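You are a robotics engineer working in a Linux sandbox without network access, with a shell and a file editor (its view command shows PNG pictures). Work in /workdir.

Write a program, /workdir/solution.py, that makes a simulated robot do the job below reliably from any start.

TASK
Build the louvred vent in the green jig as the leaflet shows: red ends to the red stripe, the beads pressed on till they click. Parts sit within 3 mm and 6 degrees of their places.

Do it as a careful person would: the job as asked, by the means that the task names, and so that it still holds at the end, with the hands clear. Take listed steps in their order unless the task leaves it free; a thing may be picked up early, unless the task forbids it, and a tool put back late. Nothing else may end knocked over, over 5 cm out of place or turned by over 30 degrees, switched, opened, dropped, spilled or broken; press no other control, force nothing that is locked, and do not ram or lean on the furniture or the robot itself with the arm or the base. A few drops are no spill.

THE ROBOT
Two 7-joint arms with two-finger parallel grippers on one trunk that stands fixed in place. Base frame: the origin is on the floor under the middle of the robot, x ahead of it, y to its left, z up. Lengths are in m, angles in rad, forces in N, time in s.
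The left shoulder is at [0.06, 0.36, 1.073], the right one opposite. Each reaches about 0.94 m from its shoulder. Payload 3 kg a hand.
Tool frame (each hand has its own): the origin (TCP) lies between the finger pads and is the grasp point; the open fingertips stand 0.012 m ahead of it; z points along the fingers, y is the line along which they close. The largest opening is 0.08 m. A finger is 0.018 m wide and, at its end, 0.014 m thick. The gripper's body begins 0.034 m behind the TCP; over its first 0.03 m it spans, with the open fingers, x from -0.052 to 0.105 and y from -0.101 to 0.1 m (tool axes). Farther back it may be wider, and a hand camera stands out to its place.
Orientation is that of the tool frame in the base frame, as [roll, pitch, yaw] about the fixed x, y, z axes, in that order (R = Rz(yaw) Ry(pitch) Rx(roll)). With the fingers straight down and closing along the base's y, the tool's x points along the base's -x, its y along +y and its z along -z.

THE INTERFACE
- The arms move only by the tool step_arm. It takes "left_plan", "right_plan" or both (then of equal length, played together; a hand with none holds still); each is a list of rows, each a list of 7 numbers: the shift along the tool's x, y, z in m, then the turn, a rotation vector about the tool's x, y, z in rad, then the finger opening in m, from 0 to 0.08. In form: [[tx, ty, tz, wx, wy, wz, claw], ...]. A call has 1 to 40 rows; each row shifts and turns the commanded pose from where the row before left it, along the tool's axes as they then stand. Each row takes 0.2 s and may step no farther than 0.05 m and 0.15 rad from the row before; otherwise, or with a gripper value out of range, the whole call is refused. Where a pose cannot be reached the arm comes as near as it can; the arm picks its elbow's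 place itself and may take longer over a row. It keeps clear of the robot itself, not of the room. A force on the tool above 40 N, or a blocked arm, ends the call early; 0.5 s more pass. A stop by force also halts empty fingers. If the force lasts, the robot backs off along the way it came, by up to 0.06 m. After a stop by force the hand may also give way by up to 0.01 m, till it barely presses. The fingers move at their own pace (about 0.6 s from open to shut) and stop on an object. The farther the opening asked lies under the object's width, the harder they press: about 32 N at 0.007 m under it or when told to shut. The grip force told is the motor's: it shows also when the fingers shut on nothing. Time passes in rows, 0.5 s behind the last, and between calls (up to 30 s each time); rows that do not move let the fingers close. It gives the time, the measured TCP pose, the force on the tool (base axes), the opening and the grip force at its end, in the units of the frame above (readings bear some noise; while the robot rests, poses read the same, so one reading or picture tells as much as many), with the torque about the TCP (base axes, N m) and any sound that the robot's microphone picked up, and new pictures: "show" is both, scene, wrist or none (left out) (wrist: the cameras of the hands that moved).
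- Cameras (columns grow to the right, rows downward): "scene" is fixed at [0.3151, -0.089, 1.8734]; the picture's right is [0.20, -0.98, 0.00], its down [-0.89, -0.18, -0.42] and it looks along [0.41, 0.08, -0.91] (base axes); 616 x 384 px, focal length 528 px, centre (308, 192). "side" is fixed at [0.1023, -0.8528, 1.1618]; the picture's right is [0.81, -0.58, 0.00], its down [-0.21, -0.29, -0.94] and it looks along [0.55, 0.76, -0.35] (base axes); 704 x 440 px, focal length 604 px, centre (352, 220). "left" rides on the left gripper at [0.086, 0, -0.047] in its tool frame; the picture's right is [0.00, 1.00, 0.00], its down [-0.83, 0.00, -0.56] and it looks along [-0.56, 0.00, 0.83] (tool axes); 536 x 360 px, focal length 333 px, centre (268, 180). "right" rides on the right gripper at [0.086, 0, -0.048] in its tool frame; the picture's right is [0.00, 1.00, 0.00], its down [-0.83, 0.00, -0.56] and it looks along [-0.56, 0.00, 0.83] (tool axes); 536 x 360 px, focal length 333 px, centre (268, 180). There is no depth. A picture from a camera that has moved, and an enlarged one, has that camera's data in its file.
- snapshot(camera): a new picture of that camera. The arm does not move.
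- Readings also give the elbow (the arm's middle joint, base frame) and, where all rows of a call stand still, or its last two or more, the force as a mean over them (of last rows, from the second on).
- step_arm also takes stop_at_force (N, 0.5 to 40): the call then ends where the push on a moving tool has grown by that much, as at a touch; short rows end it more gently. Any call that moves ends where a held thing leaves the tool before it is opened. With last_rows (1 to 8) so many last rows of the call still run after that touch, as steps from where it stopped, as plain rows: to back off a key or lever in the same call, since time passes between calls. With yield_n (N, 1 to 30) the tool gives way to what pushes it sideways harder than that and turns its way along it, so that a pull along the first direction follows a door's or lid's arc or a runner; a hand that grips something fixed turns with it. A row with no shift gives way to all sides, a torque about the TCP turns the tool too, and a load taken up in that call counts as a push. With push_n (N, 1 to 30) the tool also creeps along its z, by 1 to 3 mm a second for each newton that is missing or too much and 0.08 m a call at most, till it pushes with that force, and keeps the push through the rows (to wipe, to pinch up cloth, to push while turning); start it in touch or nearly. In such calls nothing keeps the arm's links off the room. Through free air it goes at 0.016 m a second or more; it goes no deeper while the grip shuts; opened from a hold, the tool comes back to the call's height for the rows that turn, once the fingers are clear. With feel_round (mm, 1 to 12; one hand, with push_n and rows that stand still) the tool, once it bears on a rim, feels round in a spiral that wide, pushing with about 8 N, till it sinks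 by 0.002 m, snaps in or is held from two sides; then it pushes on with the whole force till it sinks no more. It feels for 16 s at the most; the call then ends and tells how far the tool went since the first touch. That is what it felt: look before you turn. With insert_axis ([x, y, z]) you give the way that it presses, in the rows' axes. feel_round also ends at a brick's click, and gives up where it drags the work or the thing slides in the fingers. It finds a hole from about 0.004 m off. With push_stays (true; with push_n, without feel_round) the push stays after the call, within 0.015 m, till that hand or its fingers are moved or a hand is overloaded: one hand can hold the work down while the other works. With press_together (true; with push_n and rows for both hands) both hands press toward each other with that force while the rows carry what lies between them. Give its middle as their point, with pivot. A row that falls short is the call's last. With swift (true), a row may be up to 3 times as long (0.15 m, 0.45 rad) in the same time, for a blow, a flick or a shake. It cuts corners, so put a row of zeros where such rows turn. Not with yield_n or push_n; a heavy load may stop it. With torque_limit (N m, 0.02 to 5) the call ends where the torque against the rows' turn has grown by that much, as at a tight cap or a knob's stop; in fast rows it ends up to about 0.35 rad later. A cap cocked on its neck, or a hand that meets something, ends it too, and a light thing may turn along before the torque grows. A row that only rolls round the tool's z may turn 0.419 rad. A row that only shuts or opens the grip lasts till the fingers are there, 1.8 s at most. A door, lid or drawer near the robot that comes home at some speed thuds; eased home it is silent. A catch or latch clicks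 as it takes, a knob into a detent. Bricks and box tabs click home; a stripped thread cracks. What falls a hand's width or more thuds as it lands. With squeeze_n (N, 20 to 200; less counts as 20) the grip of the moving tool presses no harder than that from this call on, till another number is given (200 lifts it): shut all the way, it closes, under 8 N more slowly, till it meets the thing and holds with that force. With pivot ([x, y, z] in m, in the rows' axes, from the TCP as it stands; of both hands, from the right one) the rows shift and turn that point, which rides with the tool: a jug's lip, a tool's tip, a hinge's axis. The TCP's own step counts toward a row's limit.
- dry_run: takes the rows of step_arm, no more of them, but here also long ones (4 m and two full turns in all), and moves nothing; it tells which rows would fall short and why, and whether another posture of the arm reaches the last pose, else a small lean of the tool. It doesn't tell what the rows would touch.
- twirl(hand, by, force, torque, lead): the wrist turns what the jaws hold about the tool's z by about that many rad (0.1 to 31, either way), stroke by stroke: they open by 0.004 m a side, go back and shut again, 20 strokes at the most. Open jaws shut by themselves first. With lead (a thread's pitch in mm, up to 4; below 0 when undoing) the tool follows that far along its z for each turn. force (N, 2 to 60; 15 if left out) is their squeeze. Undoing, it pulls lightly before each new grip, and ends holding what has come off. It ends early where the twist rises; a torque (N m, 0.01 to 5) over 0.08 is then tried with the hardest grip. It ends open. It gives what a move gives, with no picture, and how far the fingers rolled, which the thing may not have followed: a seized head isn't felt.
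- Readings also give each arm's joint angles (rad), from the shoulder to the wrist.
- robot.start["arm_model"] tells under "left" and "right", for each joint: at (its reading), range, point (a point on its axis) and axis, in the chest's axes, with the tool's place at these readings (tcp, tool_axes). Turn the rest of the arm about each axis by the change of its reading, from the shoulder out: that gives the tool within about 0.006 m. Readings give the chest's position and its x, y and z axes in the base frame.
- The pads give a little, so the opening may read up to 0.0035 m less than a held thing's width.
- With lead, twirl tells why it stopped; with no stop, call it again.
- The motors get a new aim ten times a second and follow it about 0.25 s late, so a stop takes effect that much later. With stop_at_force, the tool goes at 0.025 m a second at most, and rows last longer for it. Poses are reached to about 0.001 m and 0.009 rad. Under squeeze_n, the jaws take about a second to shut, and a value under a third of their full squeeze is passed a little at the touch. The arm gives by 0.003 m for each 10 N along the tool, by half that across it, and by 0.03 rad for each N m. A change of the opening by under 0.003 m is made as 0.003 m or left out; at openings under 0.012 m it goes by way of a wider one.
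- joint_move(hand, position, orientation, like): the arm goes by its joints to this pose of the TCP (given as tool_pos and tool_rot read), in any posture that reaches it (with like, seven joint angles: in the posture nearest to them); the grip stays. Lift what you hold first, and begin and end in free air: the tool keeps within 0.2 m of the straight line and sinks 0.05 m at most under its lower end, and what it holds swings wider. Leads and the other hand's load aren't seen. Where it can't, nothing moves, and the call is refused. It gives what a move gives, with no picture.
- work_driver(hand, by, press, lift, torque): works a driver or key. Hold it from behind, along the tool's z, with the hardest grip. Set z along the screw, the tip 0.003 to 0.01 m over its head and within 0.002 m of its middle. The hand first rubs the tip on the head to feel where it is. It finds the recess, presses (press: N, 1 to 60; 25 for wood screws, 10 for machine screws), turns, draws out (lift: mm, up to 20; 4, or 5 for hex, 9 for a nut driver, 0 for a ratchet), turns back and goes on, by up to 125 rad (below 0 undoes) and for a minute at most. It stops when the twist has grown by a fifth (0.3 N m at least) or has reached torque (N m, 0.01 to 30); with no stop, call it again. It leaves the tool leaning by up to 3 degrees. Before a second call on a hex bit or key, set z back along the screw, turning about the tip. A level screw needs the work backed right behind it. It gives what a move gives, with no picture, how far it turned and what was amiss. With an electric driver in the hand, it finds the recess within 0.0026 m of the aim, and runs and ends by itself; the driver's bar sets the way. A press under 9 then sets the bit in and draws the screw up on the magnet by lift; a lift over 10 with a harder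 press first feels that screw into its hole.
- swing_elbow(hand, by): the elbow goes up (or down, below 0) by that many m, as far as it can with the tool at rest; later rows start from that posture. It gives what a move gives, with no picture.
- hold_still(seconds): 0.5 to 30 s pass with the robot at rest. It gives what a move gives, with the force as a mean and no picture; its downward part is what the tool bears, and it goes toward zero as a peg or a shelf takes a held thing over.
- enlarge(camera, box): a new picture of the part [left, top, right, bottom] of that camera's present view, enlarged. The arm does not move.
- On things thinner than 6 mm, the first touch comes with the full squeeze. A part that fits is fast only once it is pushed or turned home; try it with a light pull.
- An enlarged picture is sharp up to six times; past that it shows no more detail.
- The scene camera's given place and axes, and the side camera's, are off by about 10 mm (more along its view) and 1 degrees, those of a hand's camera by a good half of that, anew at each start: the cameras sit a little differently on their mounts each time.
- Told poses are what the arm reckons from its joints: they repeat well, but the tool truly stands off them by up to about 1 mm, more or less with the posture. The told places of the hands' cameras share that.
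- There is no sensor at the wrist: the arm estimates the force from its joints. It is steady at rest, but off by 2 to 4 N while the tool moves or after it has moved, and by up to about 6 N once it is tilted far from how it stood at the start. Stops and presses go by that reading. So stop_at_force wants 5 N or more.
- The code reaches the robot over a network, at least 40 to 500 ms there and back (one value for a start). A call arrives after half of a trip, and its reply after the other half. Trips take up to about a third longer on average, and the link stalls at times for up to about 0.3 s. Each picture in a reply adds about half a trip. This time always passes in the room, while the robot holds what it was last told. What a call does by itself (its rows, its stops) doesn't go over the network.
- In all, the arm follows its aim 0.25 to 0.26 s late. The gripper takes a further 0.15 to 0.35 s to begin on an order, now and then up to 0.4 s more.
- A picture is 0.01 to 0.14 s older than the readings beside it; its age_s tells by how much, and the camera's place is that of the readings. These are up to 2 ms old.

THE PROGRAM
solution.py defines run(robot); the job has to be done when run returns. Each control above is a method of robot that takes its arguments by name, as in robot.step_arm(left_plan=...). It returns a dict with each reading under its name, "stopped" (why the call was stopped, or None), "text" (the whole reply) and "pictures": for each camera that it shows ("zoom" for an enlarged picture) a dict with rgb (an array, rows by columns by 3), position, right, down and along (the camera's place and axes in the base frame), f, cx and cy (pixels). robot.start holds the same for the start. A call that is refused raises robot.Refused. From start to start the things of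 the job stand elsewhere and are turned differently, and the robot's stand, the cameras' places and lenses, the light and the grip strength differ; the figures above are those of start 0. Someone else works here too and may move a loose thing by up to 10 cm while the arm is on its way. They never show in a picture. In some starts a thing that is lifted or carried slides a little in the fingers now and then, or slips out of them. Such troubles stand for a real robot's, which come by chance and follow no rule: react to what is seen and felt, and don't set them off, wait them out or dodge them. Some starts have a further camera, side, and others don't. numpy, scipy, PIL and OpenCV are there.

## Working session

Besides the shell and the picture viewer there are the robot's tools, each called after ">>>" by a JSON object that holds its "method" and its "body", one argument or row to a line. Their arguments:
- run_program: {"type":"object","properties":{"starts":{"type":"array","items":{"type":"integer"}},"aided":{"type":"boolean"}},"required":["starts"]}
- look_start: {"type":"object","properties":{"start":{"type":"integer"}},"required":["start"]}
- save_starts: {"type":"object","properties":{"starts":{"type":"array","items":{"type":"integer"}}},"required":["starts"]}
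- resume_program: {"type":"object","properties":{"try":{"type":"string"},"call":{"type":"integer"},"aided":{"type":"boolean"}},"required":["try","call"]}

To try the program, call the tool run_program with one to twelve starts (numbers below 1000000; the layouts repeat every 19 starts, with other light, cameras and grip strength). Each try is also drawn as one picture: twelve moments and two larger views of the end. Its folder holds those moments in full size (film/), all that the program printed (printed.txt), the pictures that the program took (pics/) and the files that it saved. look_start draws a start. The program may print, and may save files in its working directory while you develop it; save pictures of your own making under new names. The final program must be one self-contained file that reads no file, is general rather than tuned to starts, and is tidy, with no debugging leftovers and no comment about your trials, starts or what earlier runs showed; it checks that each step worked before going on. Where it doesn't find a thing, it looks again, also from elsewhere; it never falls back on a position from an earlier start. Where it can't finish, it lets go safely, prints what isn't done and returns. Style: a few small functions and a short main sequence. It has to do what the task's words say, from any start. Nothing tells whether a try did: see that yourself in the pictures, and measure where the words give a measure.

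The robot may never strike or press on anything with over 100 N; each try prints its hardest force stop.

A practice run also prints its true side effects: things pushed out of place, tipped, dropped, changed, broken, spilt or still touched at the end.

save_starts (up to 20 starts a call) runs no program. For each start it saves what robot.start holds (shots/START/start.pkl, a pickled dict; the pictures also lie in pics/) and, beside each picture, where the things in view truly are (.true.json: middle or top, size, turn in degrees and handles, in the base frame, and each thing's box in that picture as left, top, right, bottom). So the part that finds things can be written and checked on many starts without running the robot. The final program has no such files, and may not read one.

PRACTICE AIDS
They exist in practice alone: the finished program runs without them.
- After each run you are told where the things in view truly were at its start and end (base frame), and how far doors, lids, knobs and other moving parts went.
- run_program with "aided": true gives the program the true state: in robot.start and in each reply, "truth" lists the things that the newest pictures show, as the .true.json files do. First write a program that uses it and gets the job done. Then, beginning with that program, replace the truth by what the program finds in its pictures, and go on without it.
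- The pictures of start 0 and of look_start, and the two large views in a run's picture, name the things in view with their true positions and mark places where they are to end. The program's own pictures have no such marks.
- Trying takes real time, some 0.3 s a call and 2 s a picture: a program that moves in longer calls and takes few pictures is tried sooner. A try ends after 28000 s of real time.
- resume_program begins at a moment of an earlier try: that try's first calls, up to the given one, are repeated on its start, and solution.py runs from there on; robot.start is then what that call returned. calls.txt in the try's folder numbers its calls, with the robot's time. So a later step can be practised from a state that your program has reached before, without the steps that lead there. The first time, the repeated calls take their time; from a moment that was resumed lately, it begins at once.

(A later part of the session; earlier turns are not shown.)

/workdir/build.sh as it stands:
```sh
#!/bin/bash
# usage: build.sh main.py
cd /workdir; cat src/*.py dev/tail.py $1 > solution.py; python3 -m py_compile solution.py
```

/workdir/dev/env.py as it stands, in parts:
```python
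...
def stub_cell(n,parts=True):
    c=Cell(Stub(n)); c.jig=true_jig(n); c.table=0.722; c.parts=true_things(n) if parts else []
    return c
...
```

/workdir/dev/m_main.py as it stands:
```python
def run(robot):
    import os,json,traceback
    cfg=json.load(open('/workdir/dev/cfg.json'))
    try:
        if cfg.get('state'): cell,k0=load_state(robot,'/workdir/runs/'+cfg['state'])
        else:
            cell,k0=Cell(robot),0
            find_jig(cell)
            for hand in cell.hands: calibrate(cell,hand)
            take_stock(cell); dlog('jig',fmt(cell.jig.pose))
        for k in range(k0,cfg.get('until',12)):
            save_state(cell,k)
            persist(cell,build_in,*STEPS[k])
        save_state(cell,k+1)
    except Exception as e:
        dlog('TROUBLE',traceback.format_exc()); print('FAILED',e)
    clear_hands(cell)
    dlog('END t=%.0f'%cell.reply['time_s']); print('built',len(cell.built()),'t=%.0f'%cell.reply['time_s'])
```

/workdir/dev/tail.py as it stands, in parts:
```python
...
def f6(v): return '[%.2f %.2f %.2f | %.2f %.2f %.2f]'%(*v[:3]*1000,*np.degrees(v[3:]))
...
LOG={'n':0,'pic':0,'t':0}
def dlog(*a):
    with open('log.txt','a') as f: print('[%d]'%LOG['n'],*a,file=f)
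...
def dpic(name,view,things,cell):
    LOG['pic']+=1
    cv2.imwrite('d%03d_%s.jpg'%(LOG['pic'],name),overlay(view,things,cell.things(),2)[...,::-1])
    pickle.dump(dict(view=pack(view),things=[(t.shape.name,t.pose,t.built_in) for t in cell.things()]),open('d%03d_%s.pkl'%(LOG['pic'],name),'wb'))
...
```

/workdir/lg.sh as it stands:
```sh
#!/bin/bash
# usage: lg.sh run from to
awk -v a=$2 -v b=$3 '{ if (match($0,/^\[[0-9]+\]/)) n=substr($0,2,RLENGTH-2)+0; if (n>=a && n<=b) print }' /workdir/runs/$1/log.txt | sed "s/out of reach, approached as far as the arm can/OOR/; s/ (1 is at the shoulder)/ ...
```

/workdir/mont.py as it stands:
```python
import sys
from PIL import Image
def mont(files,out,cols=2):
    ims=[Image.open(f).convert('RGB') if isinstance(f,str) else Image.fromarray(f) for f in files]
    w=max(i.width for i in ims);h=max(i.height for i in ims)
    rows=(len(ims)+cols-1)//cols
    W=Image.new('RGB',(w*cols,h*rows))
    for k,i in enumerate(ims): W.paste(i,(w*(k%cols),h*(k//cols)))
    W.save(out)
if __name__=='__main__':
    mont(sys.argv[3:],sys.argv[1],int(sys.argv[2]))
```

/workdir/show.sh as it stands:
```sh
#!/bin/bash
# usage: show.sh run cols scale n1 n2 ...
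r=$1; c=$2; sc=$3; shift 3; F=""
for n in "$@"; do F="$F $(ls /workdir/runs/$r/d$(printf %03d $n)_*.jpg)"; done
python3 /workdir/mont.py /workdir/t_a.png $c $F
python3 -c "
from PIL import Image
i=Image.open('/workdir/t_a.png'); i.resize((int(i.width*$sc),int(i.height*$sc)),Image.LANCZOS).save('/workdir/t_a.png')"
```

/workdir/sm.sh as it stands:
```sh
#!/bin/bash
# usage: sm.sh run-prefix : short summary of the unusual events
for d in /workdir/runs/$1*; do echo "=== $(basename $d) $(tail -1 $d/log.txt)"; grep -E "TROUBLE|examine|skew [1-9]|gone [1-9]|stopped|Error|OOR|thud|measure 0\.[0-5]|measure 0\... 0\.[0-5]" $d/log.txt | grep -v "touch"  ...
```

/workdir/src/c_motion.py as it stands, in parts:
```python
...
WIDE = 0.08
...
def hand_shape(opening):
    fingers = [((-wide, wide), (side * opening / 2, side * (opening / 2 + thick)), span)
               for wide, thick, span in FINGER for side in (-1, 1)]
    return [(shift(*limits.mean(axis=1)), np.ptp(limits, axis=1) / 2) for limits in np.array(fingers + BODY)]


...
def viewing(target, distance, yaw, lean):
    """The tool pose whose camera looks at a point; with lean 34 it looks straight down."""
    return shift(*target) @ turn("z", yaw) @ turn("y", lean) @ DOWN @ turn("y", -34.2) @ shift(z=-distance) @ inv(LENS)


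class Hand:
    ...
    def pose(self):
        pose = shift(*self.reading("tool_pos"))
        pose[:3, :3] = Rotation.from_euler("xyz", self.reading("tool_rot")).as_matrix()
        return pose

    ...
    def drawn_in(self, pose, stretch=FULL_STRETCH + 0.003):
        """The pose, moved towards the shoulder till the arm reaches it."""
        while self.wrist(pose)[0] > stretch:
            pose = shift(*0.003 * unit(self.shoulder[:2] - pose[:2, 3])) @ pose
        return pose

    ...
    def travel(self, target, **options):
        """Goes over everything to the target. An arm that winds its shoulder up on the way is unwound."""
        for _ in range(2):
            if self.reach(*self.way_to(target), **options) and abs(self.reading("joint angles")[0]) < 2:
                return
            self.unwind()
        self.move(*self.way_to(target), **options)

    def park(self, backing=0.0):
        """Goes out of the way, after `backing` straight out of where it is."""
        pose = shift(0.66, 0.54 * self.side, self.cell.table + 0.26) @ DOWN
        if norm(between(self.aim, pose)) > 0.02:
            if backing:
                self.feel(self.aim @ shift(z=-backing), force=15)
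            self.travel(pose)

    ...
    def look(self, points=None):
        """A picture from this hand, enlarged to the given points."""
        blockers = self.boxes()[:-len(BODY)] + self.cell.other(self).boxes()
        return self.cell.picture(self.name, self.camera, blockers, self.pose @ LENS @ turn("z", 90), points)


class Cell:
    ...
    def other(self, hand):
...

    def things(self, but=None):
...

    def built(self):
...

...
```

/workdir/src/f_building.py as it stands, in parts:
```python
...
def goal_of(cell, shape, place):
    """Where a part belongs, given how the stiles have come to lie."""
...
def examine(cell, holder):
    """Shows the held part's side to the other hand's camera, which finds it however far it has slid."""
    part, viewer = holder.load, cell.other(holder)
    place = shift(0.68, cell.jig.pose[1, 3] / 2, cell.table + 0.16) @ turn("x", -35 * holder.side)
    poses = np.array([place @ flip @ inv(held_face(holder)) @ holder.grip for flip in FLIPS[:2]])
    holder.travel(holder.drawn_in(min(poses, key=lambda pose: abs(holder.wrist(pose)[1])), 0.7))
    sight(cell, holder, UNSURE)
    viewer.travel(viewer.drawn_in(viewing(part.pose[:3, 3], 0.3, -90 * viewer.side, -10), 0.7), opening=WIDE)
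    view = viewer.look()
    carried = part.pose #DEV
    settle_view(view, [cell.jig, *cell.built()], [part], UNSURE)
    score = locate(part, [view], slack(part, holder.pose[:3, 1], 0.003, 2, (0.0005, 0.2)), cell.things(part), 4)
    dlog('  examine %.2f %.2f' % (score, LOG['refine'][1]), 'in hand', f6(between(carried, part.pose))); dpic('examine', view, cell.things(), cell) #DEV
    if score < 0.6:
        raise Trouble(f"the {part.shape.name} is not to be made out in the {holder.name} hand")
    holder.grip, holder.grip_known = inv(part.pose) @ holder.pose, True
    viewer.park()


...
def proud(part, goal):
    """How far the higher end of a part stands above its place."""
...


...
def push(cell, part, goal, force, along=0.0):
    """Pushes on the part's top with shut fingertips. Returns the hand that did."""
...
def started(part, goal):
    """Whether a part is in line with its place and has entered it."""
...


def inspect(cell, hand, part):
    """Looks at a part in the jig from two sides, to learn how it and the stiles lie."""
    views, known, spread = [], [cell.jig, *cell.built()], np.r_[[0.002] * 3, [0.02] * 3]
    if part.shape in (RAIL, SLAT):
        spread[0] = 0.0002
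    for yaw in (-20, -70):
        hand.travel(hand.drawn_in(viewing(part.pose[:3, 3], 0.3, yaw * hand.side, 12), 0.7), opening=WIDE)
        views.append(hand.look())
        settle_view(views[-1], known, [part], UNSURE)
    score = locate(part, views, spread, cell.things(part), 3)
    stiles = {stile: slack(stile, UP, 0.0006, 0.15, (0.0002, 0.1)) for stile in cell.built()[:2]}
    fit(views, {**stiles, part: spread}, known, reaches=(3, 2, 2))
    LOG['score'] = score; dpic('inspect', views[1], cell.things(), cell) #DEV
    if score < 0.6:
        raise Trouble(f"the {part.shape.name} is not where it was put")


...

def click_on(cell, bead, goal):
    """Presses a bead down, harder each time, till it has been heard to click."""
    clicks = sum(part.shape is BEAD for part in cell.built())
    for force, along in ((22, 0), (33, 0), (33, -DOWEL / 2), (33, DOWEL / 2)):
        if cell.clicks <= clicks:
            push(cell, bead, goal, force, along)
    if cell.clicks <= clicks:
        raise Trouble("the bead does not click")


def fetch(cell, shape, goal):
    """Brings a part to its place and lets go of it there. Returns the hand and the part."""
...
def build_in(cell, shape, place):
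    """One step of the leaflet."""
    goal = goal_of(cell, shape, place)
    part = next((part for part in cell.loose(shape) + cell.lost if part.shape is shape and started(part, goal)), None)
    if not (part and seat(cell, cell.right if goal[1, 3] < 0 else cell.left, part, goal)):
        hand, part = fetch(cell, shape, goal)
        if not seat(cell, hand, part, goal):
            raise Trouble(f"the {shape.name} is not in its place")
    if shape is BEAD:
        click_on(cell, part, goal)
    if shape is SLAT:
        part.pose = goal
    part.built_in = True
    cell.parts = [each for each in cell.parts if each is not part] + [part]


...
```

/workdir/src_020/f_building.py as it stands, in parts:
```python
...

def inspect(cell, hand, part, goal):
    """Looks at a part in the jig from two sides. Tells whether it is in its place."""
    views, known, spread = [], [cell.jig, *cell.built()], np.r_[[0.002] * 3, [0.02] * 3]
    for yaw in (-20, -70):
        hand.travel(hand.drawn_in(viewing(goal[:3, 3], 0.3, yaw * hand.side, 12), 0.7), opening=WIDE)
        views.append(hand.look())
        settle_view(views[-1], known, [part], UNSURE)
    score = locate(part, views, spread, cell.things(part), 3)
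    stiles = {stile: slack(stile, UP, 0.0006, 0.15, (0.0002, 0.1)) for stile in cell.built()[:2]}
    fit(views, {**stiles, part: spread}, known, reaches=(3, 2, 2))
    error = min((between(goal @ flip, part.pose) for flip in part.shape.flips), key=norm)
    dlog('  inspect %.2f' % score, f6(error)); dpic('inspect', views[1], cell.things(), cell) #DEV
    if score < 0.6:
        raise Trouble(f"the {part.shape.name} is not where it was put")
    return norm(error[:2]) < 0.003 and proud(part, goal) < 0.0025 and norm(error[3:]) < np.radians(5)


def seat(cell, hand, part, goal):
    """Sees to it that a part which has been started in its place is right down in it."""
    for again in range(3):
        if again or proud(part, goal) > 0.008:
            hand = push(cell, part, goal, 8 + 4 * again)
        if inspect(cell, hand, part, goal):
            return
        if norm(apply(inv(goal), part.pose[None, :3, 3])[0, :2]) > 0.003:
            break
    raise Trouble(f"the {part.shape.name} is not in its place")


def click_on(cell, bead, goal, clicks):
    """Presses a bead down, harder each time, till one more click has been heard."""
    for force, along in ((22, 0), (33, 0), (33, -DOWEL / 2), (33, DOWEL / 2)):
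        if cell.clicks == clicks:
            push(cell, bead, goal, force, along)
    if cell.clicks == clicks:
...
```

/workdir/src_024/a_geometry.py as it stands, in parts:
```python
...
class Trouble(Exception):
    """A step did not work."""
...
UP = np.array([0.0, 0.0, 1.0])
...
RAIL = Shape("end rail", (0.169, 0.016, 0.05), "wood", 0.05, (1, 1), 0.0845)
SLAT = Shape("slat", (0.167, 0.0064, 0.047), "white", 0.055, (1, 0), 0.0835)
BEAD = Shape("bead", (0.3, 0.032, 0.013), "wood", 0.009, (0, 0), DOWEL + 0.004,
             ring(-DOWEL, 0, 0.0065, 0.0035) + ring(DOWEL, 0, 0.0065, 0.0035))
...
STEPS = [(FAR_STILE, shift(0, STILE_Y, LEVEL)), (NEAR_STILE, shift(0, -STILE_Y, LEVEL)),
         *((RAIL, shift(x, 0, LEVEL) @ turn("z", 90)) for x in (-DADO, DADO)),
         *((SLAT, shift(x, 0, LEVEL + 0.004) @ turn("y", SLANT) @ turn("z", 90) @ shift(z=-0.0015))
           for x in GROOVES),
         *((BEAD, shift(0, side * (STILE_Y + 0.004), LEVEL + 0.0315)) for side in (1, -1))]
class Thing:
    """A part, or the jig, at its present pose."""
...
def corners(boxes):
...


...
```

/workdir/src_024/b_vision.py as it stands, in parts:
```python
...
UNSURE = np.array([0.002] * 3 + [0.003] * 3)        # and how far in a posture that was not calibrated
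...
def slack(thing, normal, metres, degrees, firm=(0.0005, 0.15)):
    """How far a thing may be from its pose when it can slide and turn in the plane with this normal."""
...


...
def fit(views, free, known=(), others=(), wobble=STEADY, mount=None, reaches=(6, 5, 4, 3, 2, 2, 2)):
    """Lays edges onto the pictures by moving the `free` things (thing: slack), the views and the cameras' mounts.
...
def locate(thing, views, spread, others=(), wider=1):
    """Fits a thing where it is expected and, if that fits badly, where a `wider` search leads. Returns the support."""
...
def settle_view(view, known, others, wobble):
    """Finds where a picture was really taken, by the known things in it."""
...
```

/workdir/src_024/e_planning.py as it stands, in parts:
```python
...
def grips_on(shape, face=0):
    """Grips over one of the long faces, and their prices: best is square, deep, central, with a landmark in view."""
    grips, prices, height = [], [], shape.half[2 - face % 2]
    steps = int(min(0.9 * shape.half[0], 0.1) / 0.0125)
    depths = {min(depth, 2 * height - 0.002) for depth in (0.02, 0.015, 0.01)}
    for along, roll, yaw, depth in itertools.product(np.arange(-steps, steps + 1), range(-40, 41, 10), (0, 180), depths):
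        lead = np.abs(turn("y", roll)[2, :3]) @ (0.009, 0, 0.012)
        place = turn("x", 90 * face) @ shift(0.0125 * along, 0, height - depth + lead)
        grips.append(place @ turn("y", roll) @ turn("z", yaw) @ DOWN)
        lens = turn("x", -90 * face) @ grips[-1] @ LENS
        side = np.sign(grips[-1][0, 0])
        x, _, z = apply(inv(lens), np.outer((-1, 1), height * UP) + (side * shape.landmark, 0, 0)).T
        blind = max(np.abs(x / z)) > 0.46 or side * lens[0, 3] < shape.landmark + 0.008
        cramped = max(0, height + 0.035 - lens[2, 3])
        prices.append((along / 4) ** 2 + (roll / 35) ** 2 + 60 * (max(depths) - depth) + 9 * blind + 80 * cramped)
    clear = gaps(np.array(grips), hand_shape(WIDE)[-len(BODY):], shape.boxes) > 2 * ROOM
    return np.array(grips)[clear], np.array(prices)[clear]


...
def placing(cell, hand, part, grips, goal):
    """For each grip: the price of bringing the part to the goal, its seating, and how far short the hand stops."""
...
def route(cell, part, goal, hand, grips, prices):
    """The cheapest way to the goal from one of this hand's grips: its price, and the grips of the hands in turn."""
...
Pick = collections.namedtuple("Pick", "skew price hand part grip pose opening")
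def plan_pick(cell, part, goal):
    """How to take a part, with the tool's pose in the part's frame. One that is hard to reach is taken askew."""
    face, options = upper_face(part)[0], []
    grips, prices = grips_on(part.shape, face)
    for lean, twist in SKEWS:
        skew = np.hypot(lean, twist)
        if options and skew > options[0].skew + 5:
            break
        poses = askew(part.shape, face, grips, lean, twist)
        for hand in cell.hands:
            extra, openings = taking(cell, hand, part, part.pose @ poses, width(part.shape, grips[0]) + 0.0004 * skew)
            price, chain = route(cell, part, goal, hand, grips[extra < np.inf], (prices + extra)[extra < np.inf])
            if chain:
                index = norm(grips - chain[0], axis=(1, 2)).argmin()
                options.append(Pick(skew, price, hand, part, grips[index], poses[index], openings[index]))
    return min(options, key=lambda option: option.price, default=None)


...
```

```bash
cd /workdir; ./sm.sh 026 190
```

```text
=== 026_start40 [524] END t=1130
[90] pick left end rail 38/10/+/28 skew 10 open 48
[105]   examine 0.88 0.86 in hand [1.64 -1.23 -1.96 | -0.18 -7.54 1.02]
[106] TROUBLE the end rail slipped out of the left hand
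[126] parts 12 [('bead', '[695.8 -649.7 727.3 | 0.01 -0.01 176.95]'), ('bead', '[729.3 -518.2 727.3 | -0.01 -0.00 171.42]'), ('end rail', '[785.5 250.6 745.8 | -0.19 0.12 86.27]'), ('slat', 
[139]   examine 0.88 1.00 in hand [-0.33 -1.76 -0.71 | -0.22 -0.04 0.22]
[166]   examine 0.91 1.00 in hand [1.59 0.19 -0.70 | -0.02 -1.13 -0.01]
[226]    ! ['stopped in row 4 (left hand): the held thing left the tool; the commanded pose is now the measured one']
[226] TROUBLE the slat slipped out of the left hand
[245] parts 12 [('bead', '[695.9 -649.7 727.3 | 0.02 -0.03 176.89]'), ('bead', '[729.4 -518.3 727.3 | -0.02 -0.07 171.50]'), ('slat', '[652.8 219.1 750.3 | -0.09 -0.00 -0.20]'), ('slat', '[6
[256]   measure 0.67 0.50 err [-0.23 -0.70 -0.08 | -0.26 0.09 -0.14] in hand [2.77 -0.71 -0.84 | 0.13 0.41 0.07]
[261]   examine 0.90 1.00 in hand [0.54 -0.45 -1.49 | 0.02 3.45 0.04]
[370]   measure 0.55 0.50 err [0.38 0.93 -0.54 | 0.13 -0.01 -0.19] in hand [-3.13 -1.51 -0.09 | 0.15 0.39 0.14]
[376]   examine 0.90 1.00 in hand [-2.94 -0.40 -6.33 | 1.15 -0.50 1.15]
[377] TROUBLE the slat slipped out of the right hand
[397] parts 12 [('bead', '[695.9 -649.2 727.3 | 0.02 -0.06 176.94]'), ('bead', '[729.4 -517.8 727.3 | -0.03 -0.09 171.40]'), ('slat', '[652.4 75.1 750.3 | -0.30 0.15 -0.33]'), ('slat', '[681
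[409]   examine 0.96 1.00 in hand [-1.96 -0.60 0.07 | 0.21 -0.04 -0.14]
=== 026_start43 [455] END t=840
[111] pick left end rail 75/40/+/30 skew 15 open 30
[122]   examine 0.74 1.00 in hand [-1.64 -0.50 1.61 | 0.03 0.11 0.03]
[198] TROUBLE the slat is not where it was put
[222] TROUBLE no slat is in sight and in reach
[243] TROUBLE no slat is in sight and in reach
[262] TROUBLE no slat is in sight and in reach
[282] parts 12 [('bead', '[753.9 -414.0 728.3 | 0.01 -0.26 4.51]'), ('bead', '[715.1 -523.1 728.3 | 0.03 -0.10 160.64]'), ('slat', '[654.4 282.9 751.3 | -0.08 -0.24 0.36]'), ('slat', '[654.7
=== 026_start44 [408] END t=828
[114] pick left end rail 75/10/+/28 skew 10 open 48
[125]   examine 0.48 1.00 in hand [4.96 0.23 2.67 | -0.00 -0.36 -0.05]
[125] TROUBLE the end rail is not to be made out in the left hand
=== 026_start52 [518] END t=1214
[70]   examine 0.88 0.68 in hand [-0.18 -0.05 -1.05 | 0.00 0.46 -0.04]
[86]   examine 0.92 0.74 in hand [0.66 -0.24 -2.22 | 0.05 -1.03 -0.04]
[123] pick left end rail 25/-10/+/18 skew 30 open 56
[137]   examine 0.82 1.00 in hand [0.34 -0.86 3.97 | 0.03 0.15 -0.00]
[154] pick left end rail 62/-10/+/28 skew 34 open 57
[165]   examine 0.82 0.75 in hand [3.43 -0.66 3.13 | 0.02 -0.20 0.03]
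[238]   measure 0.76 0.50 err [0.07 1.81 -0.76 | 0.10 -0.04 -0.06] in hand [1.30 -0.32 -1.60 | 0.27 0.33 -0.16]
[242]   examine 0.92 1.00 in hand [-2.53 -1.04 -4.59 | -0.99 2.69 -1.21]
[243] TROUBLE the slat slipped out of the left hand
[262] parts 12 [('bead', '[761.0 -534.1 728.7 | -0.10 0.05 10.02]'), ('bead', '[690.0 -377.0 728.7 | -0.07 0.08 3.32]'), ('slat', '[653.6 297.5 751.7 | -0.14 -0.03 0.09]'), ('slat', '[653.5 
[273]   examine 0.96 1.00 in hand [2.78 -1.38 0.43 | 3.31 -0.60 0.16]
[372]   measure 0.83 0.50 err [1.28 0.71 -0.26 | 0.07 0.06 -0.07] in hand [-1.54 -0.95 -0.51 | 0.15 0.12 0.21]
[377]   examine 0.88 1.00 in hand [-2.69 -1.84 -3.24 | 0.40 4.36 -0.01]
[407]   measure 0.86 0.50 err [1.47 0.83 0.03 | 0.10 0.02 -0.08] in hand [1.16 -0.60 0.18 | 0.10 0.21 0.12]
[412]   examine 0.88 1.00 in hand [-0.79 -1.28 -2.21 | -0.03 2.46 -0.00]
[469]    ! ['heard: thud', 'stopped in row 5 (right hand): the held thing left the tool; the commanded pose is now the measured one']
[469] TROUBLE the bead slipped out of the right hand
[488] parts 12 [('bead', '[754.9 -514.4 728.7 | 0.01 -0.09 13.09]')] gone 1
=== 026_start54 [439] END t=971
[72]   examine 0.80 0.76 in hand [-0.01 -0.48 -0.80 | 0.08 0.00 -0.02]
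[136] pick left end rail 38/10/+/28 skew 40 open 60
[148]   examine 0.96 1.00 in hand [-1.08 0.69 14.31 | 0.45 3.81 0.33]
[189]   examine 0.94 1.00 in hand [-1.73 -0.51 -2.39 | -0.06 3.64 -0.04]
[252]   examine 0.84 1.00 in hand [-1.11 -1.29 -4.36 | 0.85 6.02 -0.52]
[294]   examine 0.92 1.00 in hand [-1.43 0.08 -0.07 | -0.01 -0.23 -0.03]
=== 026_start55 [409] END t=773
[69] pick right near stile -25/-30/+/30 skew 10 open 54
[82]   examine 0.79 0.74 in hand [-0.39 1.21 1.65 | -0.16 0.34 0.01]
[123]   examine 0.87 1.00 in hand [-0.72 0.26 2.51 | -0.04 -1.73 0.01]
[138]   examine 0.84 1.00 in hand [-2.01 0.44 0.44 | -0.00 3.79 -0.01]
```

```bash
cd /workdir && ./lg.sh 026_start40 90 106 | cut -c1-160; echo; ./lg.sh 026_start40 355 377| cut -c1-160; echo; ./lg.sh 026_start52 226 243| cut -c1-160; sed -n '100,108p;371,379p' runs/026_start40/calls.txt | cut -c1-150
```

```text
[90]   inspect 0.83 [0.30 0.45 0.12 | -0.31 0.09 -0.05]
[90] == step 2 t=196
[90] pick left end rail 38/10/+/28 skew 10 open 48
[94]   seen 0.94 [0.81 -1.06 -0.96 | -0.09 0.03 -0.05]
[105]   examine 0.88 0.86 in hand [1.64 -1.23 -1.96 | -0.18 -7.54 1.02]
[106] TROUBLE the end rail slipped out of the left hand

[355]    ! ['stopped in row 29 (right hand): touch']
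[355]   pushed right from 34.2 to 1.4 [-1.9 -3.   2.3]
[360]   inspect 0.97 [0.00 -0.15 0.00 | 0.17 -0.11 0.00]
[360] == step 8 t=767
[360] pick right slat -25/0/-/26 skew 0 open 26
[362]   seen 0.93 [3.16 -1.08 -1.04 | -0.07 0.18 0.37]
[370]   measure 0.55 0.50 err [0.38 0.93 -0.54 | 0.13 -0.01 -0.19] in hand [-3.13 -1.51 -0.09 | 0.15 0.39 0.14]
[376]   examine 0.90 1.00 in hand [-2.94 -0.40 -6.33 | 1.15 -0.50 1.15]
[377] TROUBLE the slat slipped out of the right hand

[227]   inspect 0.97 [1.75 -0.51 0.41 | 0.24 -0.09 -0.01]
[227] == step 5 t=529
[227] pick left slat -25/-10/-/27 skew 0 open 26
[230]   seen 0.82 [1.39 -0.23 -0.02 | -0.10 0.00 0.05]
[238]   measure 0.76 0.50 err [0.07 1.81 -0.76 | 0.10 -0.04 -0.06] in hand [1.30 -0.32 -1.60 | 0.27 0.33 -0.16]
[242]   examine 0.92 1.00 in hand [-2.53 -1.04 -4.59 | -0.99 2.69 -1.21]
[243] TROUBLE the slat slipped out of the left hand
100 222.0 s step_arm
101 223.2 s step_arm
102 223.6 s snapshot
103 228.5 s step_arm
104 229.8 s step_arm
105 230.1 s snapshot
106 235.1 s step_arm
107 236.9 s hold_still
108 238.8 s step_arm
371 792.7 s step_arm
372 793.9 s step_arm
373 794.2 s snapshot
374 799.3 s step_arm
375 800.5 s step_arm
376 800.8 s snapshot
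377 806.0 s step_arm
378 807.8 s hold_still
379 808.8 s step_arm
```

```bash
cd /workdir && ls runs/026_start40/*examine.jpg runs/026_start52/*examine.jpg runs/026_start44/*examine.jpg| xargs -n1 basename | tr '\n' ' '; ./lg.sh 026_start43 176 282 | cut -c1-200
```

```text
d012_examine.jpg d020_examine.jpg d025_examine.jpg d045_examine.jpg d067_examine.jpg d075_examine.jpg d017_examine.jpg d005_examine.jpg d009_examine.jpg d020_examine.jpg d026_examine.jpg d040_examine.jpg d048_examine.jpg d066_examine.jpg d073_examine.jpg [176]   seen 0.93 [1.64 -0.41 -0.14 | 0.01 0.03 -0.05]
[184]   measure 0.83 1.00 err [-0.17 -0.32 0.36 | 0.11 -0.12 0.09] in hand [1.29 0.01 0.08 | -0.12 -0.05 0.08]
[186]   sight err [-0.01 -0.26 0.46 | 0.06 -0.19 0.05] kept 15/15, 2/2
[188]   lined up [0.09 -0.08 -0.54 | -0.25 0.34 -0.30]
[189]   started [0.23 0.25 43.99 | -0.21 -0.06 -0.31] [ 0.4  2.1 -0.1]
[190]   sight err [0.22 -0.05 0.35 | 0.07 -0.25 -0.01] kept 12/12, 1/1
[191]   in [0.54 0.42 5.02 | -0.29 -0.05 -0.30] short 6.0 [-1.3  1.6  0.5]
[198] TROUBLE the slat is not where it was put
[218] parts 12 [('bead', '[753.6 -414.1 728.3 | -0.00 -0.24 4.48]'), ('bead', '[714.8 -523.0 728.3 | 0.04 -0.09 160.63]'), ('slat', '[709.5 4.3 762.0 | 43.87 -0.04 -0.24]'), ('slat', '[654.6 283.1 751
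[222]   inspect 0.72 [2.65 0.39 -0.14 | 19.00 0.69 -1.89]
[222] TROUBLE no slat is in sight and in reach
[243] parts 12 [('bead', '[754.0 -414.7 728.3 | 0.00 -0.20 4.57]'), ('bead', '[715.1 -523.6 728.3 | 0.02 -0.07 160.72]'), ('slat', '[711.6 5.7 759.8 | 58.96 1.60 -1.27]'), ('slat', '[655.1 283.6 751.3
[243] TROUBLE no slat is in sight and in reach
[262] parts 12 [('bead', '[753.9 -413.6 728.3 | 0.00 -0.22 4.61]'), ('bead', '[715.2 -522.5 728.3 | 0.03 -0.10 160.59]'), ('slat', '[711.6 6.5 759.3 | 58.97 1.81 -0.88]'), ('slat', '[653.6 282.6 751.3
[262] TROUBLE no slat is in sight and in reach
[282] parts 12 [('bead', '[753.9 -414.0 728.3 | 0.01 -0.26 4.51]'), ('bead', '[715.1 -523.1 728.3 | 0.03 -0.10 160.64]'), ('slat', '[654.4 282.9 751.3 | -0.08 -0.24 0.36]'), ('slat', '[654.7 246.9 751
```

```bash
cd /workdir && ls runs/026_start43/d0[2-9]*.jpg | xargs -n1 basename | sed -n '8,40p' | tr '\n' ' '; python3 mont.py t_a.png 2 runs/026_start40/d012_examine.jpg runs/026_start40/d067_examine.jpg runs/026_start52/d040_examine.jpg runs/026_start44/d017_examine.jpg; python3 -c "
from PIL import Image
i=Image.open('/workdir/t_a.png'); i.resize((int(i.width*.6),int(i.height*.6)),Image.LANCZOS).save('/workdir/t_a.png')"
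```

```text
d027_inspect.jpg d028_pick.jpg d029_measure.jpg d030_sight.jpg d031_sight.jpg d032_inspect.jpg d033_survey.jpg d034_survey.jpg d035_survey.jpg d036_survey.jpg d037_survey.jpg d038_survey.jpg d039_inspect.jpg d040_survey.jpg d041_survey.jpg d042_survey.jpg d043_survey.jpg d044_survey.jpg d045_survey.jpg d046_survey.jpg d047_survey.jpg d048_survey.jpg d049_survey.jpg d050_survey.jpg d051_survey.jpg d052_survey.jpg d053_survey.jpg d054_survey.jpg d055_survey.jpg d056_survey.jpg d057_survey.jpg d058_inspect.jpg d059_pick.jpg 
```

View /workdir/t_a.png

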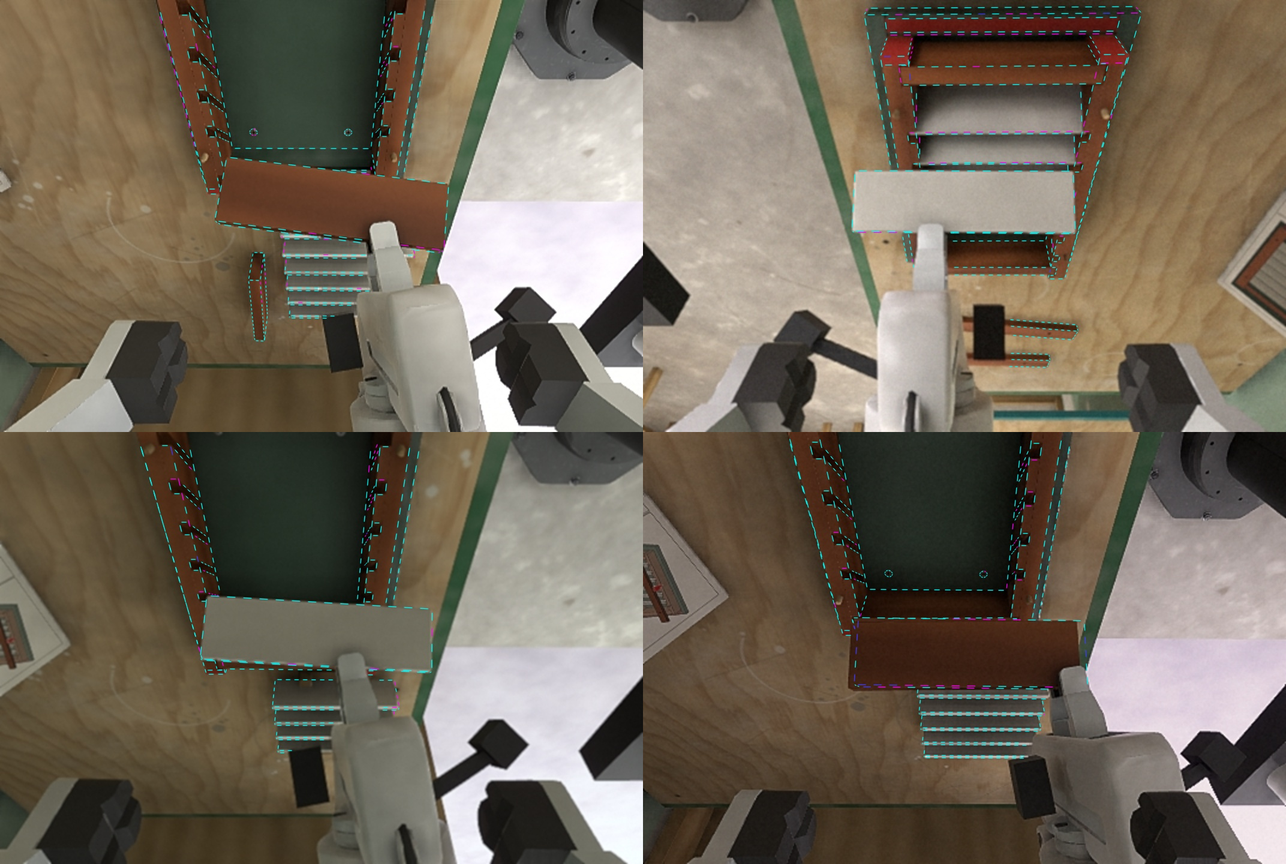

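```bash
cd /workdir && ./show.sh 026_start43 2 0.6 27 32 39 58
```

```text
(no output)
```

View /workdir/t_a.png

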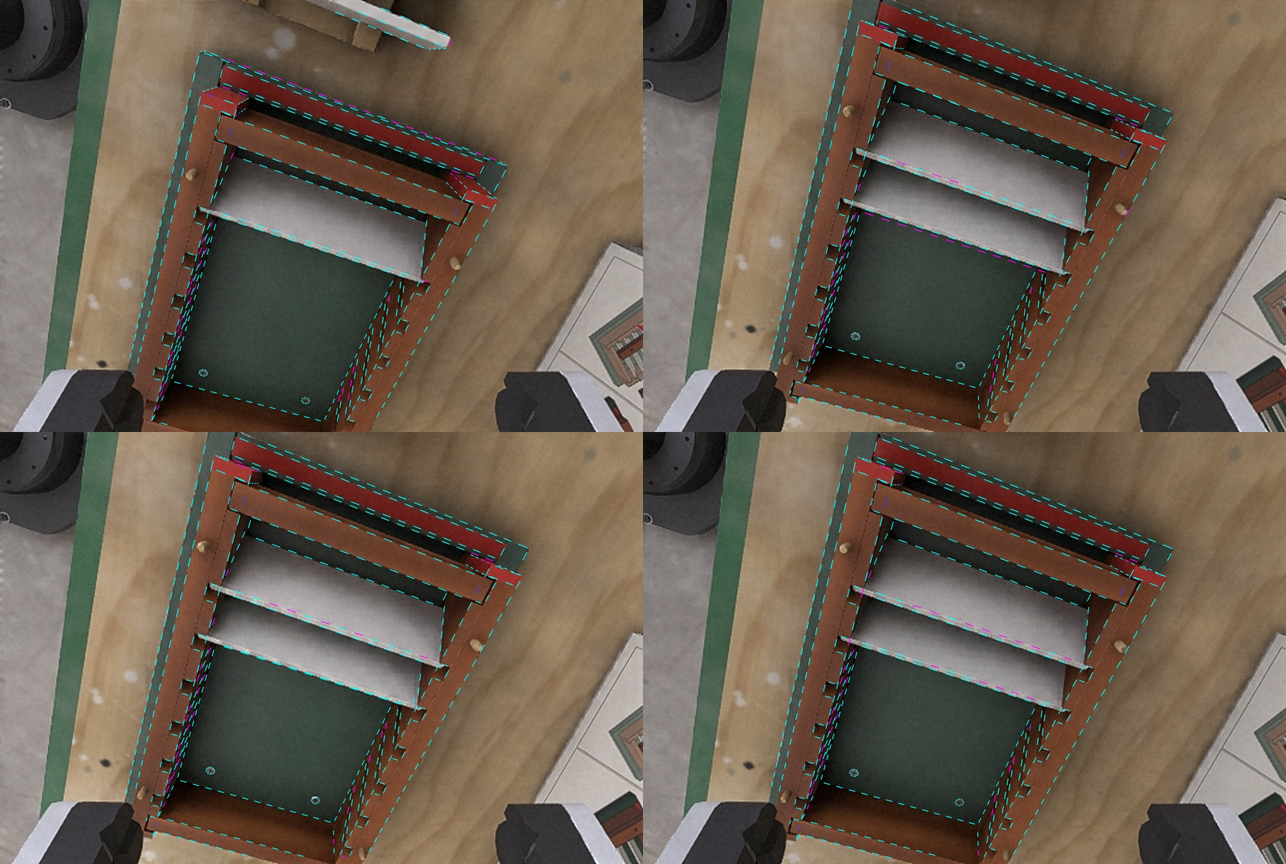

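```bash
cd /workdir && cat > ed.py <<'E'
def sub(f,a,b,n=1):
    f='/workdir/'+f
    s=open(f).read(); assert s.count(a)>=1,(f,a); open(f,'w').write(s.replace(a,b,n))
def between(f,a,b,new):
    f='/workdir/'+f
    s=open(f).read(); i=s.index(a); j=s.index(b,i+1) if b else len(s); open(f,'w').write(s[:i]+new+s[j:])
A,B,C,D,E,F,G=['src/'+n for n in ('a_geometry.py','b_vision.py','c_motion.py','d_finding.py','e_planning.py','f_building.py','g_main.py')]
E
python3 - <<'X'
from ed import *
sub(E,"""        cramped = max(0, height + 0.035 - lens[2, 3])
        prices.append((along / 4) ** 2 + (roll / 35) ** 2 + 60 * (max(depths) - depth) + 9 * blind + 80 * cramped)
""","""        cramped, shallow = max(0, height + 0.035 - lens[2, 3]), (max(depths) - depth) / 0.0045
        prices.append((along / 4) ** 2 + (roll / 35) ** 2 + shallow ** 2 + 9 * blind + 80 * cramped)
""")
sub(E,"if options and skew > options[0].skew + 5:","if options and skew > 2.5 * options[0].skew:")
sub(E,"options.append(Pick(skew, price, hand,","options.append(Pick(skew, price + 0.1 * skew, hand,")
X
cat > t.py <<'E'
from dev.env import *
import time
def depth(shape,G): return 1000*(shape.half[2]-corners([(G@a,b) for a,b in hand_shape(0.02)[:2]])[:,2].min())
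for s in map(int,sys.argv[1:]):
    c=stub_cell(s); o=[]; t=time.time()
    for k,(shape,place) in enumerate(STEPS):
        goal=goal_of(c,shape,place)
        loose=sorted(c.loose(shape),key=lambda p:-p.pose[1,3])
        picks=[p for p in (plan_pick(c,p,goal) for p in loose[:2]) if p]
        if not picks: o.append('NONE'); part=loose[0]
        else:
            p=min(picks,key=lambda p:p.skew); part=p.part
            R=p.pose[:3,:3]@p.grip[:3,:3].T; e=Rotation.from_matrix(R).as_euler('xyz',degrees=True)
            _,chain=route(c,part,goal,p.hand,p.grip[None],np.zeros(1))
            h=p.hand if len(chain)%2 else c.other(p.hand)
            short=placing(c,h,part,chain[-1][None],goal)[2][0]
            o.append(p.hand.name[0]+'>'.join('%.0f@%.0f'%(depth(shape,g),g[0,3]*1000) for g in chain)+('(L%.0f T%.0f)'%(e[0],e[2]) if p.skew else '')+('s%.0f'%(short*1000) if short else ''))
        part.pose=goal; part.built_in=True; c.parts.remove(part); c.parts.append(part)
    print(s,' '.join(o),'%.0fs'%(time.time()-t),flush=True)
E
(OMP_NUM_THREADS=1 python3 t.py 0 1 2 3 4 5 6 7 8 9 > o1.txt &  OMP_NUM_THREADS=1 python3 t.py 10 11 12 13 14 15 16 17 18 > o2.txt; wait); cat o1.txt o2.txt
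```

```text
0 r15@-25>20@-100 r20@-38 l20@-25 l10@62 l20@-12s6 l20@-25s6 l20@-25s28 l15@-38s38 l20@-38s28 l15@-62s38 r10@-62 r11@-38 7s
1 r20@12 r20@-25 l20@25 l20@38 l20@-25s6 l20@-38s6 l20@-25s28 l10@-38s36 l15@-38s28 r15@-38s38 r10@-38 r11@38 7s
2 r20@-25 r20@-25 l20@25 l20@-50>20@62(L10 T0) l15@-62>20@50s6 r15@-25s2 r20@-25s28 r15@-25s38 r20@-12s28 r15@-25s38 r11@-38 r11@38 10s
3 r20@12 r20@-25 l20@-25 l20@-50(L20 T0) l15@-25s2 l15@-38s4 l20@-25s28 l15@-62>15@50s38 r15@-25s24 r15@-25s38 r10@-38 r11@-38 8s
4 r20@12 r20@-25 l20@-25 l15@50>20@-50 l20@-38s28 l20@-25s28 r20@-38s28 r15@-38s38 r20@-25s28 r15@-25s38 r11@38 r11@-38 8s
5 r20@12 r20@-25 l20@25 l10@50(L10 T30) l15@-25s2 l15@-38s4 l20@-25s28 l15@-62>15@50s38 r15@-25s24 r15@-25s38 r10@-38 r11@-38 10s
6 r20@-25 r20@-25 l20@-25 l20@-62>20@62(L20 T0) l15@-62>20@50s6 r15@-25s2 r20@-25s28 r15@-25s38 r20@-12s28 r15@-25s38 r11@-38 r11@-38 9s
7 r20@12 r20@-25 l20@-38 l20@38 l15@-25s2 l15@-38s4 l20@-25s28 l15@-62>15@50s38 r15@-25s24 r15@-25s38 r10@38 r11@-38 7s
8 r20@12 r20@25 l20@-25 l20@62(L20 T0) l20@-25s6 l20@-38s6 l20@-25s28 l10@-38s36 l15@-38s28 r15@-38s38 r10@-38 r11@38 7s
9 r15@-25>20@-100 r20@-25 l20@25 l20@-38 l20@-25s6 l20@-38s6 l20@-25s28 l10@-38s36 l15@-38s28 r15@-38s38 r10@-38 r11@-38 7s
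10 r20@12 r20@-25 l20@25 l20@-50(L20 T0) l15@-25s2 l15@-38s4 l20@-25s28 l15@-62>15@50s38 r15@-25s24 r15@-25s38 r10@-38 r11@-38 9s
11 r15@-25 r20@12 l10@62 l20@38 l15@-25s2 l15@-38s4 l20@-25s28 l15@-62>15@50s38 r15@-25s24 r15@-25s38 r10@-38 r11@-38 8s
12 r20@12 r20@-25 l20@25 l20@38 l15@-25s2 l15@-38s4 l20@-25s28 l15@-62>15@50s38 r15@-25s24 r15@-25s38 r10@-38 r11@38 8s
13 r20@12 r20@-38 l20@25 l20@50(L-20 T0) l15@-25s2 l15@-38s4 l20@-25s28 l15@-62>15@50s38 r15@-25s24 r15@-25s38 r10@-38 r11@-38 7s
14 r20@12 r20@-25 l20@-25(L-30 T0) l20@50(L-30 T-30) l20@-25s6 l20@-38s6 l20@-25s28 l10@-38s36 l15@-38s28 r15@-38s38 r10@-38 r11@-38 8s
15 r20@12 r20@-25 l20@38 r10@50 l15@-62>20@50s6 r15@-25s2 r20@-25s28 r15@-25s38 r20@-12s28 r15@-25s38 r11@-38 r11@38 9s
16 r20@12 r20@-12 l20@-25 l10@38(L-40 T0) l20@-25s6 l20@-38s6 l20@-25s28 l10@-38s36 l15@-38s28 r15@-38s38 r10@-38 r11@-38 8s
17 l20@-75 r20@-38(L-20 T15) l20@25 l20@38 l20@-12s6 l20@-25s6 l20@-25s28 l15@-38s38 l20@-38s28 l15@-62s38 r10@62 r11@-38 6s
18 r15@-25>20@-100 r20@-25 l10@62 l20@25 l20@-12s6 l20@-25s6 l20@-25s28 l15@-38s38 l20@-38s28 l15@-62s38 r10@-62 r11@-38 6s
```

```bash
cd /workdir && python3 - <<'X'
from ed import *
sub(E,"""        skew = np.hypot(lean, twist)
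        if options and skew > 2.5 * options[0].skew:
""","""        skew = np.hypot(lean, twist)
        risk = 2 * (skew > 0) + 0.1 * skew
        if options and (part.shape in (SLAT, BEAD) or risk + 1 > min(option.price for option in options)):
""")
sub(E,"price + 0.1 * skew, hand","price + risk, hand")
between(F,"def inspect(","def click_on(",'''def inspect(cell, hand, part, goal):
    """Looks at a part in the jig from two sides, to learn how it and the stiles lie. Tells whether it was seen."""
    views, known, spread = [], [cell.jig, *cell.built()], np.r_[[0.002] * 3, [0.02] * 3]
    if part.shape in (RAIL, SLAT):
        spread[[0, 3]] = 0.0002, 0.005
    cell.other(hand).park()
    for yaw in (-20, -70):
        hand.travel(hand.drawn_in(viewing(part.pose[:3, 3], 0.3, yaw * hand.side, 12), 0.7), opening=WIDE)
        views.append(hand.look())
        settle_view(views[-1], known, [part], UNSURE)
    guesses = [Thing(part.shape, pose) for pose in (part.pose, goal)]
    scores = [locate(guess, views, spread, cell.things(part), 3) for guess in guesses]
    LOG['score'] = scores #DEV
    if max(scores) > 0.6:
        part.pose = guesses[np.argmax(scores)].pose
        stiles = {stile: slack(stile, UP, 0.0006, 0.15, (0.0002, 0.1)) for stile in cell.built()[:2]}
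        fit(views, {**stiles, part: spread}, known, reaches=(3, 2, 2))
    dlog('  inspect %.2f %.2f' % tuple(scores), f6(min((between(goal @ flip, part.pose) for flip in part.shape.flips), key=norm))); dpic('inspect', views[1], cell.things(), cell) #DEV
    return max(scores) > 0.6


def seat(cell, hand, part, goal):
    """Sees a part that has entered its place right down into it. Tells whether it is there."""
    for again in range(3):
        if started(part, goal) and (again or proud(part, goal) > 0.008):
            hand = push(cell, part, goal, 8 + 4 * again)
        if not (inspect(cell, hand, part, goal) and started(part, goal)):
            break
        if proud(part, goal) < (0.004 if part.shape is BEAD else 0.0025):
            return True
    return False


''')
sub(F,"    LOG['score'] = scores #DEV\n","")
between(F,"    part = next((part for part in cell.loose(shape)","        hand, part = fetch(",'''    near = [part for part in cell.loose(shape) + cell.lost if part.shape is shape and norm(between(goal, part.pose)[:3]) < 0.06]
    part = near[0] if near else None
    if not (part and seat(cell, cell.right if goal[1, 3] < 0 else cell.left, part, goal)):
''')
between(F,"    viewer.travel(viewer.drawn_in(viewing(part.pose","    holder.grip, holder.grip_known",'''    views, spread = [], slack(part, holder.pose[:3, 1], 0.003, 2, (0.0005, 0.2))
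    carried = part.pose #DEV
    for yaw in (90, 65, 115):
        viewer.travel(viewer.drawn_in(viewing(part.pose[:3, 3], 0.3, -yaw * viewer.side, -10), 0.7), opening=WIDE)
        views.append(viewer.look())
        settle_view(views[-1], [cell.jig, *cell.built()], [part], UNSURE)
        score = locate(part, views, spread, cell.things(part), 4)
        dlog('  examine %.2f %.2f' % (score, LOG['refine'][1]), 'in hand', f6(between(carried, part.pose))); dpic('examine', views[-1], cell.things(), cell) #DEV
        if score > 0.65:
            break
    else:
        raise Trouble(f"the {part.shape.name} is not to be made out in the {holder.name} hand")
''')
X
(OMP_NUM_THREADS=1 python3 t.py 0 1 2 3 4 5 6 7 8 9 > o1.txt &  OMP_NUM_THREADS=1 python3 t.py 10 11 12 13 14 15 16 17 18 > o2.txt; wait); cat o1.txt o2.txt | awk '{n=0; s=""; for(i=1;i<=NF;i++){ if ($i !~ /s[0-9]+$/) s=s" "$i}; print s}'
```

```text
 0 l20@-100(L-10 T0) r20@-38 l20@-25 l15@62(L-10 T0) r10@-62 r11@-38 11s
 1 r20@12 r20@-25 l20@25 l20@38 r10@-38 r11@38 7s
 2 r20@-25 r20@-25 l20@25 l20@-50>20@62(L10 T0) r11@-38 r11@38 11s
 3 r20@12 r20@-25 l20@-25 l20@-50(L20 T0) r10@-38 r11@-38 8s
 4 r20@12 r20@-25 l20@-25 l15@50>20@-50 r11@38 r11@-38 10s
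 5 r20@12 r20@-25 l20@25 l10@50(L10 T30) r10@-38 r11@-38 10s
 6 r20@-25 r20@-25 l20@-25 l20@-62>20@62(L20 T0) r11@-38 r11@-38 10s
 7 r20@12 r20@-25 l20@-38 l20@38 r10@38 r11@-38 7s
 8 r20@12 r20@25 l20@-25 l20@62(L20 T0) r10@-38 r11@38 7s
 9 r10@0(L20 T-15) r20@-25 l20@25 l20@-38 r10@-38 r11@-38 10s
 10 r20@12 r20@-25 l20@25 l20@-50(L20 T0) r10@-38 r11@-38 9s
 11 r15@-25 r20@12 l20@25 l20@50(L20 T0) r10@-38 r11@-38 9s
 12 r20@12 r20@-25 l20@25 l20@38 r10@-38 r11@38 7s
 13 r20@12 r20@-38 l20@25 l20@50(L-20 T0) r10@-38 r11@-38 9s
 14 r20@12 r20@-25 l20@-25(L-30 T0) l20@50(L-30 T-30) r10@-38 r11@-38 8s
 15 r20@12 r20@-25 l20@38 r10@50 r11@-38 r11@38 12s
 16 r20@12 r20@-12 l20@-25 l10@38(L-40 T0) r10@-38 r11@-38 8s
 17 l20@-50(L-20 T0) r20@-38(L-20 T15) l20@25 l20@38 r10@62 r11@-38 8s
 18 r15@-25>20@-100 r20@-25 l20@25 l20@38(L20 T0) r10@-62 r11@-38 8s
```

```bash
cd /workdir && python3 - <<'X'
from ed import *
sub(E,"""        risk = 2 * (skew > 0) + 0.1 * skew
        if options and (part.shape in (SLAT, BEAD) or risk + 1 > min(option.price for option in options)):
""","""        if options and skew > options[0].skew + (20 if part.shape is RAIL else 5):
""")
sub(E,"price + risk, hand","price + 2 * (skew > 0) + 0.1 * skew, hand")
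X
(OMP_NUM_THREADS=1 python3 t.py 0 5 9 11 > o1.txt &  OMP_NUM_THREADS=1 python3 t.py 14 15 17 18 > o2.txt; wait); cat o1.txt o2.txt | awk '{n=0; s=""; for(i=1;i<=NF;i++){ if ($i !~ /s[0-9]+$/) s=s" "$i}; print s}'; ./build.sh dev/m_main.py
```

```text
 0 r15@-25>20@-100 r20@-38 l20@-25 l15@62(L-10 T0) r10@-62 r11@-38 8s
 5 r20@12 r20@-25 l20@25 l10@50(L10 T30) r10@-38 r11@-38 9s
 9 r15@-25>20@-100 r20@-25 l20@25 l20@-38 r10@-38 r11@-38 8s
 11 r15@-25 r20@12 l20@25 l20@50(L20 T0) r10@-38 r11@-38 8s
 14 r20@12 r20@-25 l20@-25(L-30 T0) l20@50(L-30 T-30) r10@-38 r11@-38 10s
 15 r20@12 r20@-25 l20@38 r10@50 r11@-38 r11@38 9s
 17 l20@-75 r15@-38(L-10 T0) l20@25 l20@38 r10@62 r11@-38 6s
 18 r15@-25>20@-100 r20@-25 l20@25 l20@38(L20 T0) r10@-62 r11@-38 7s
```

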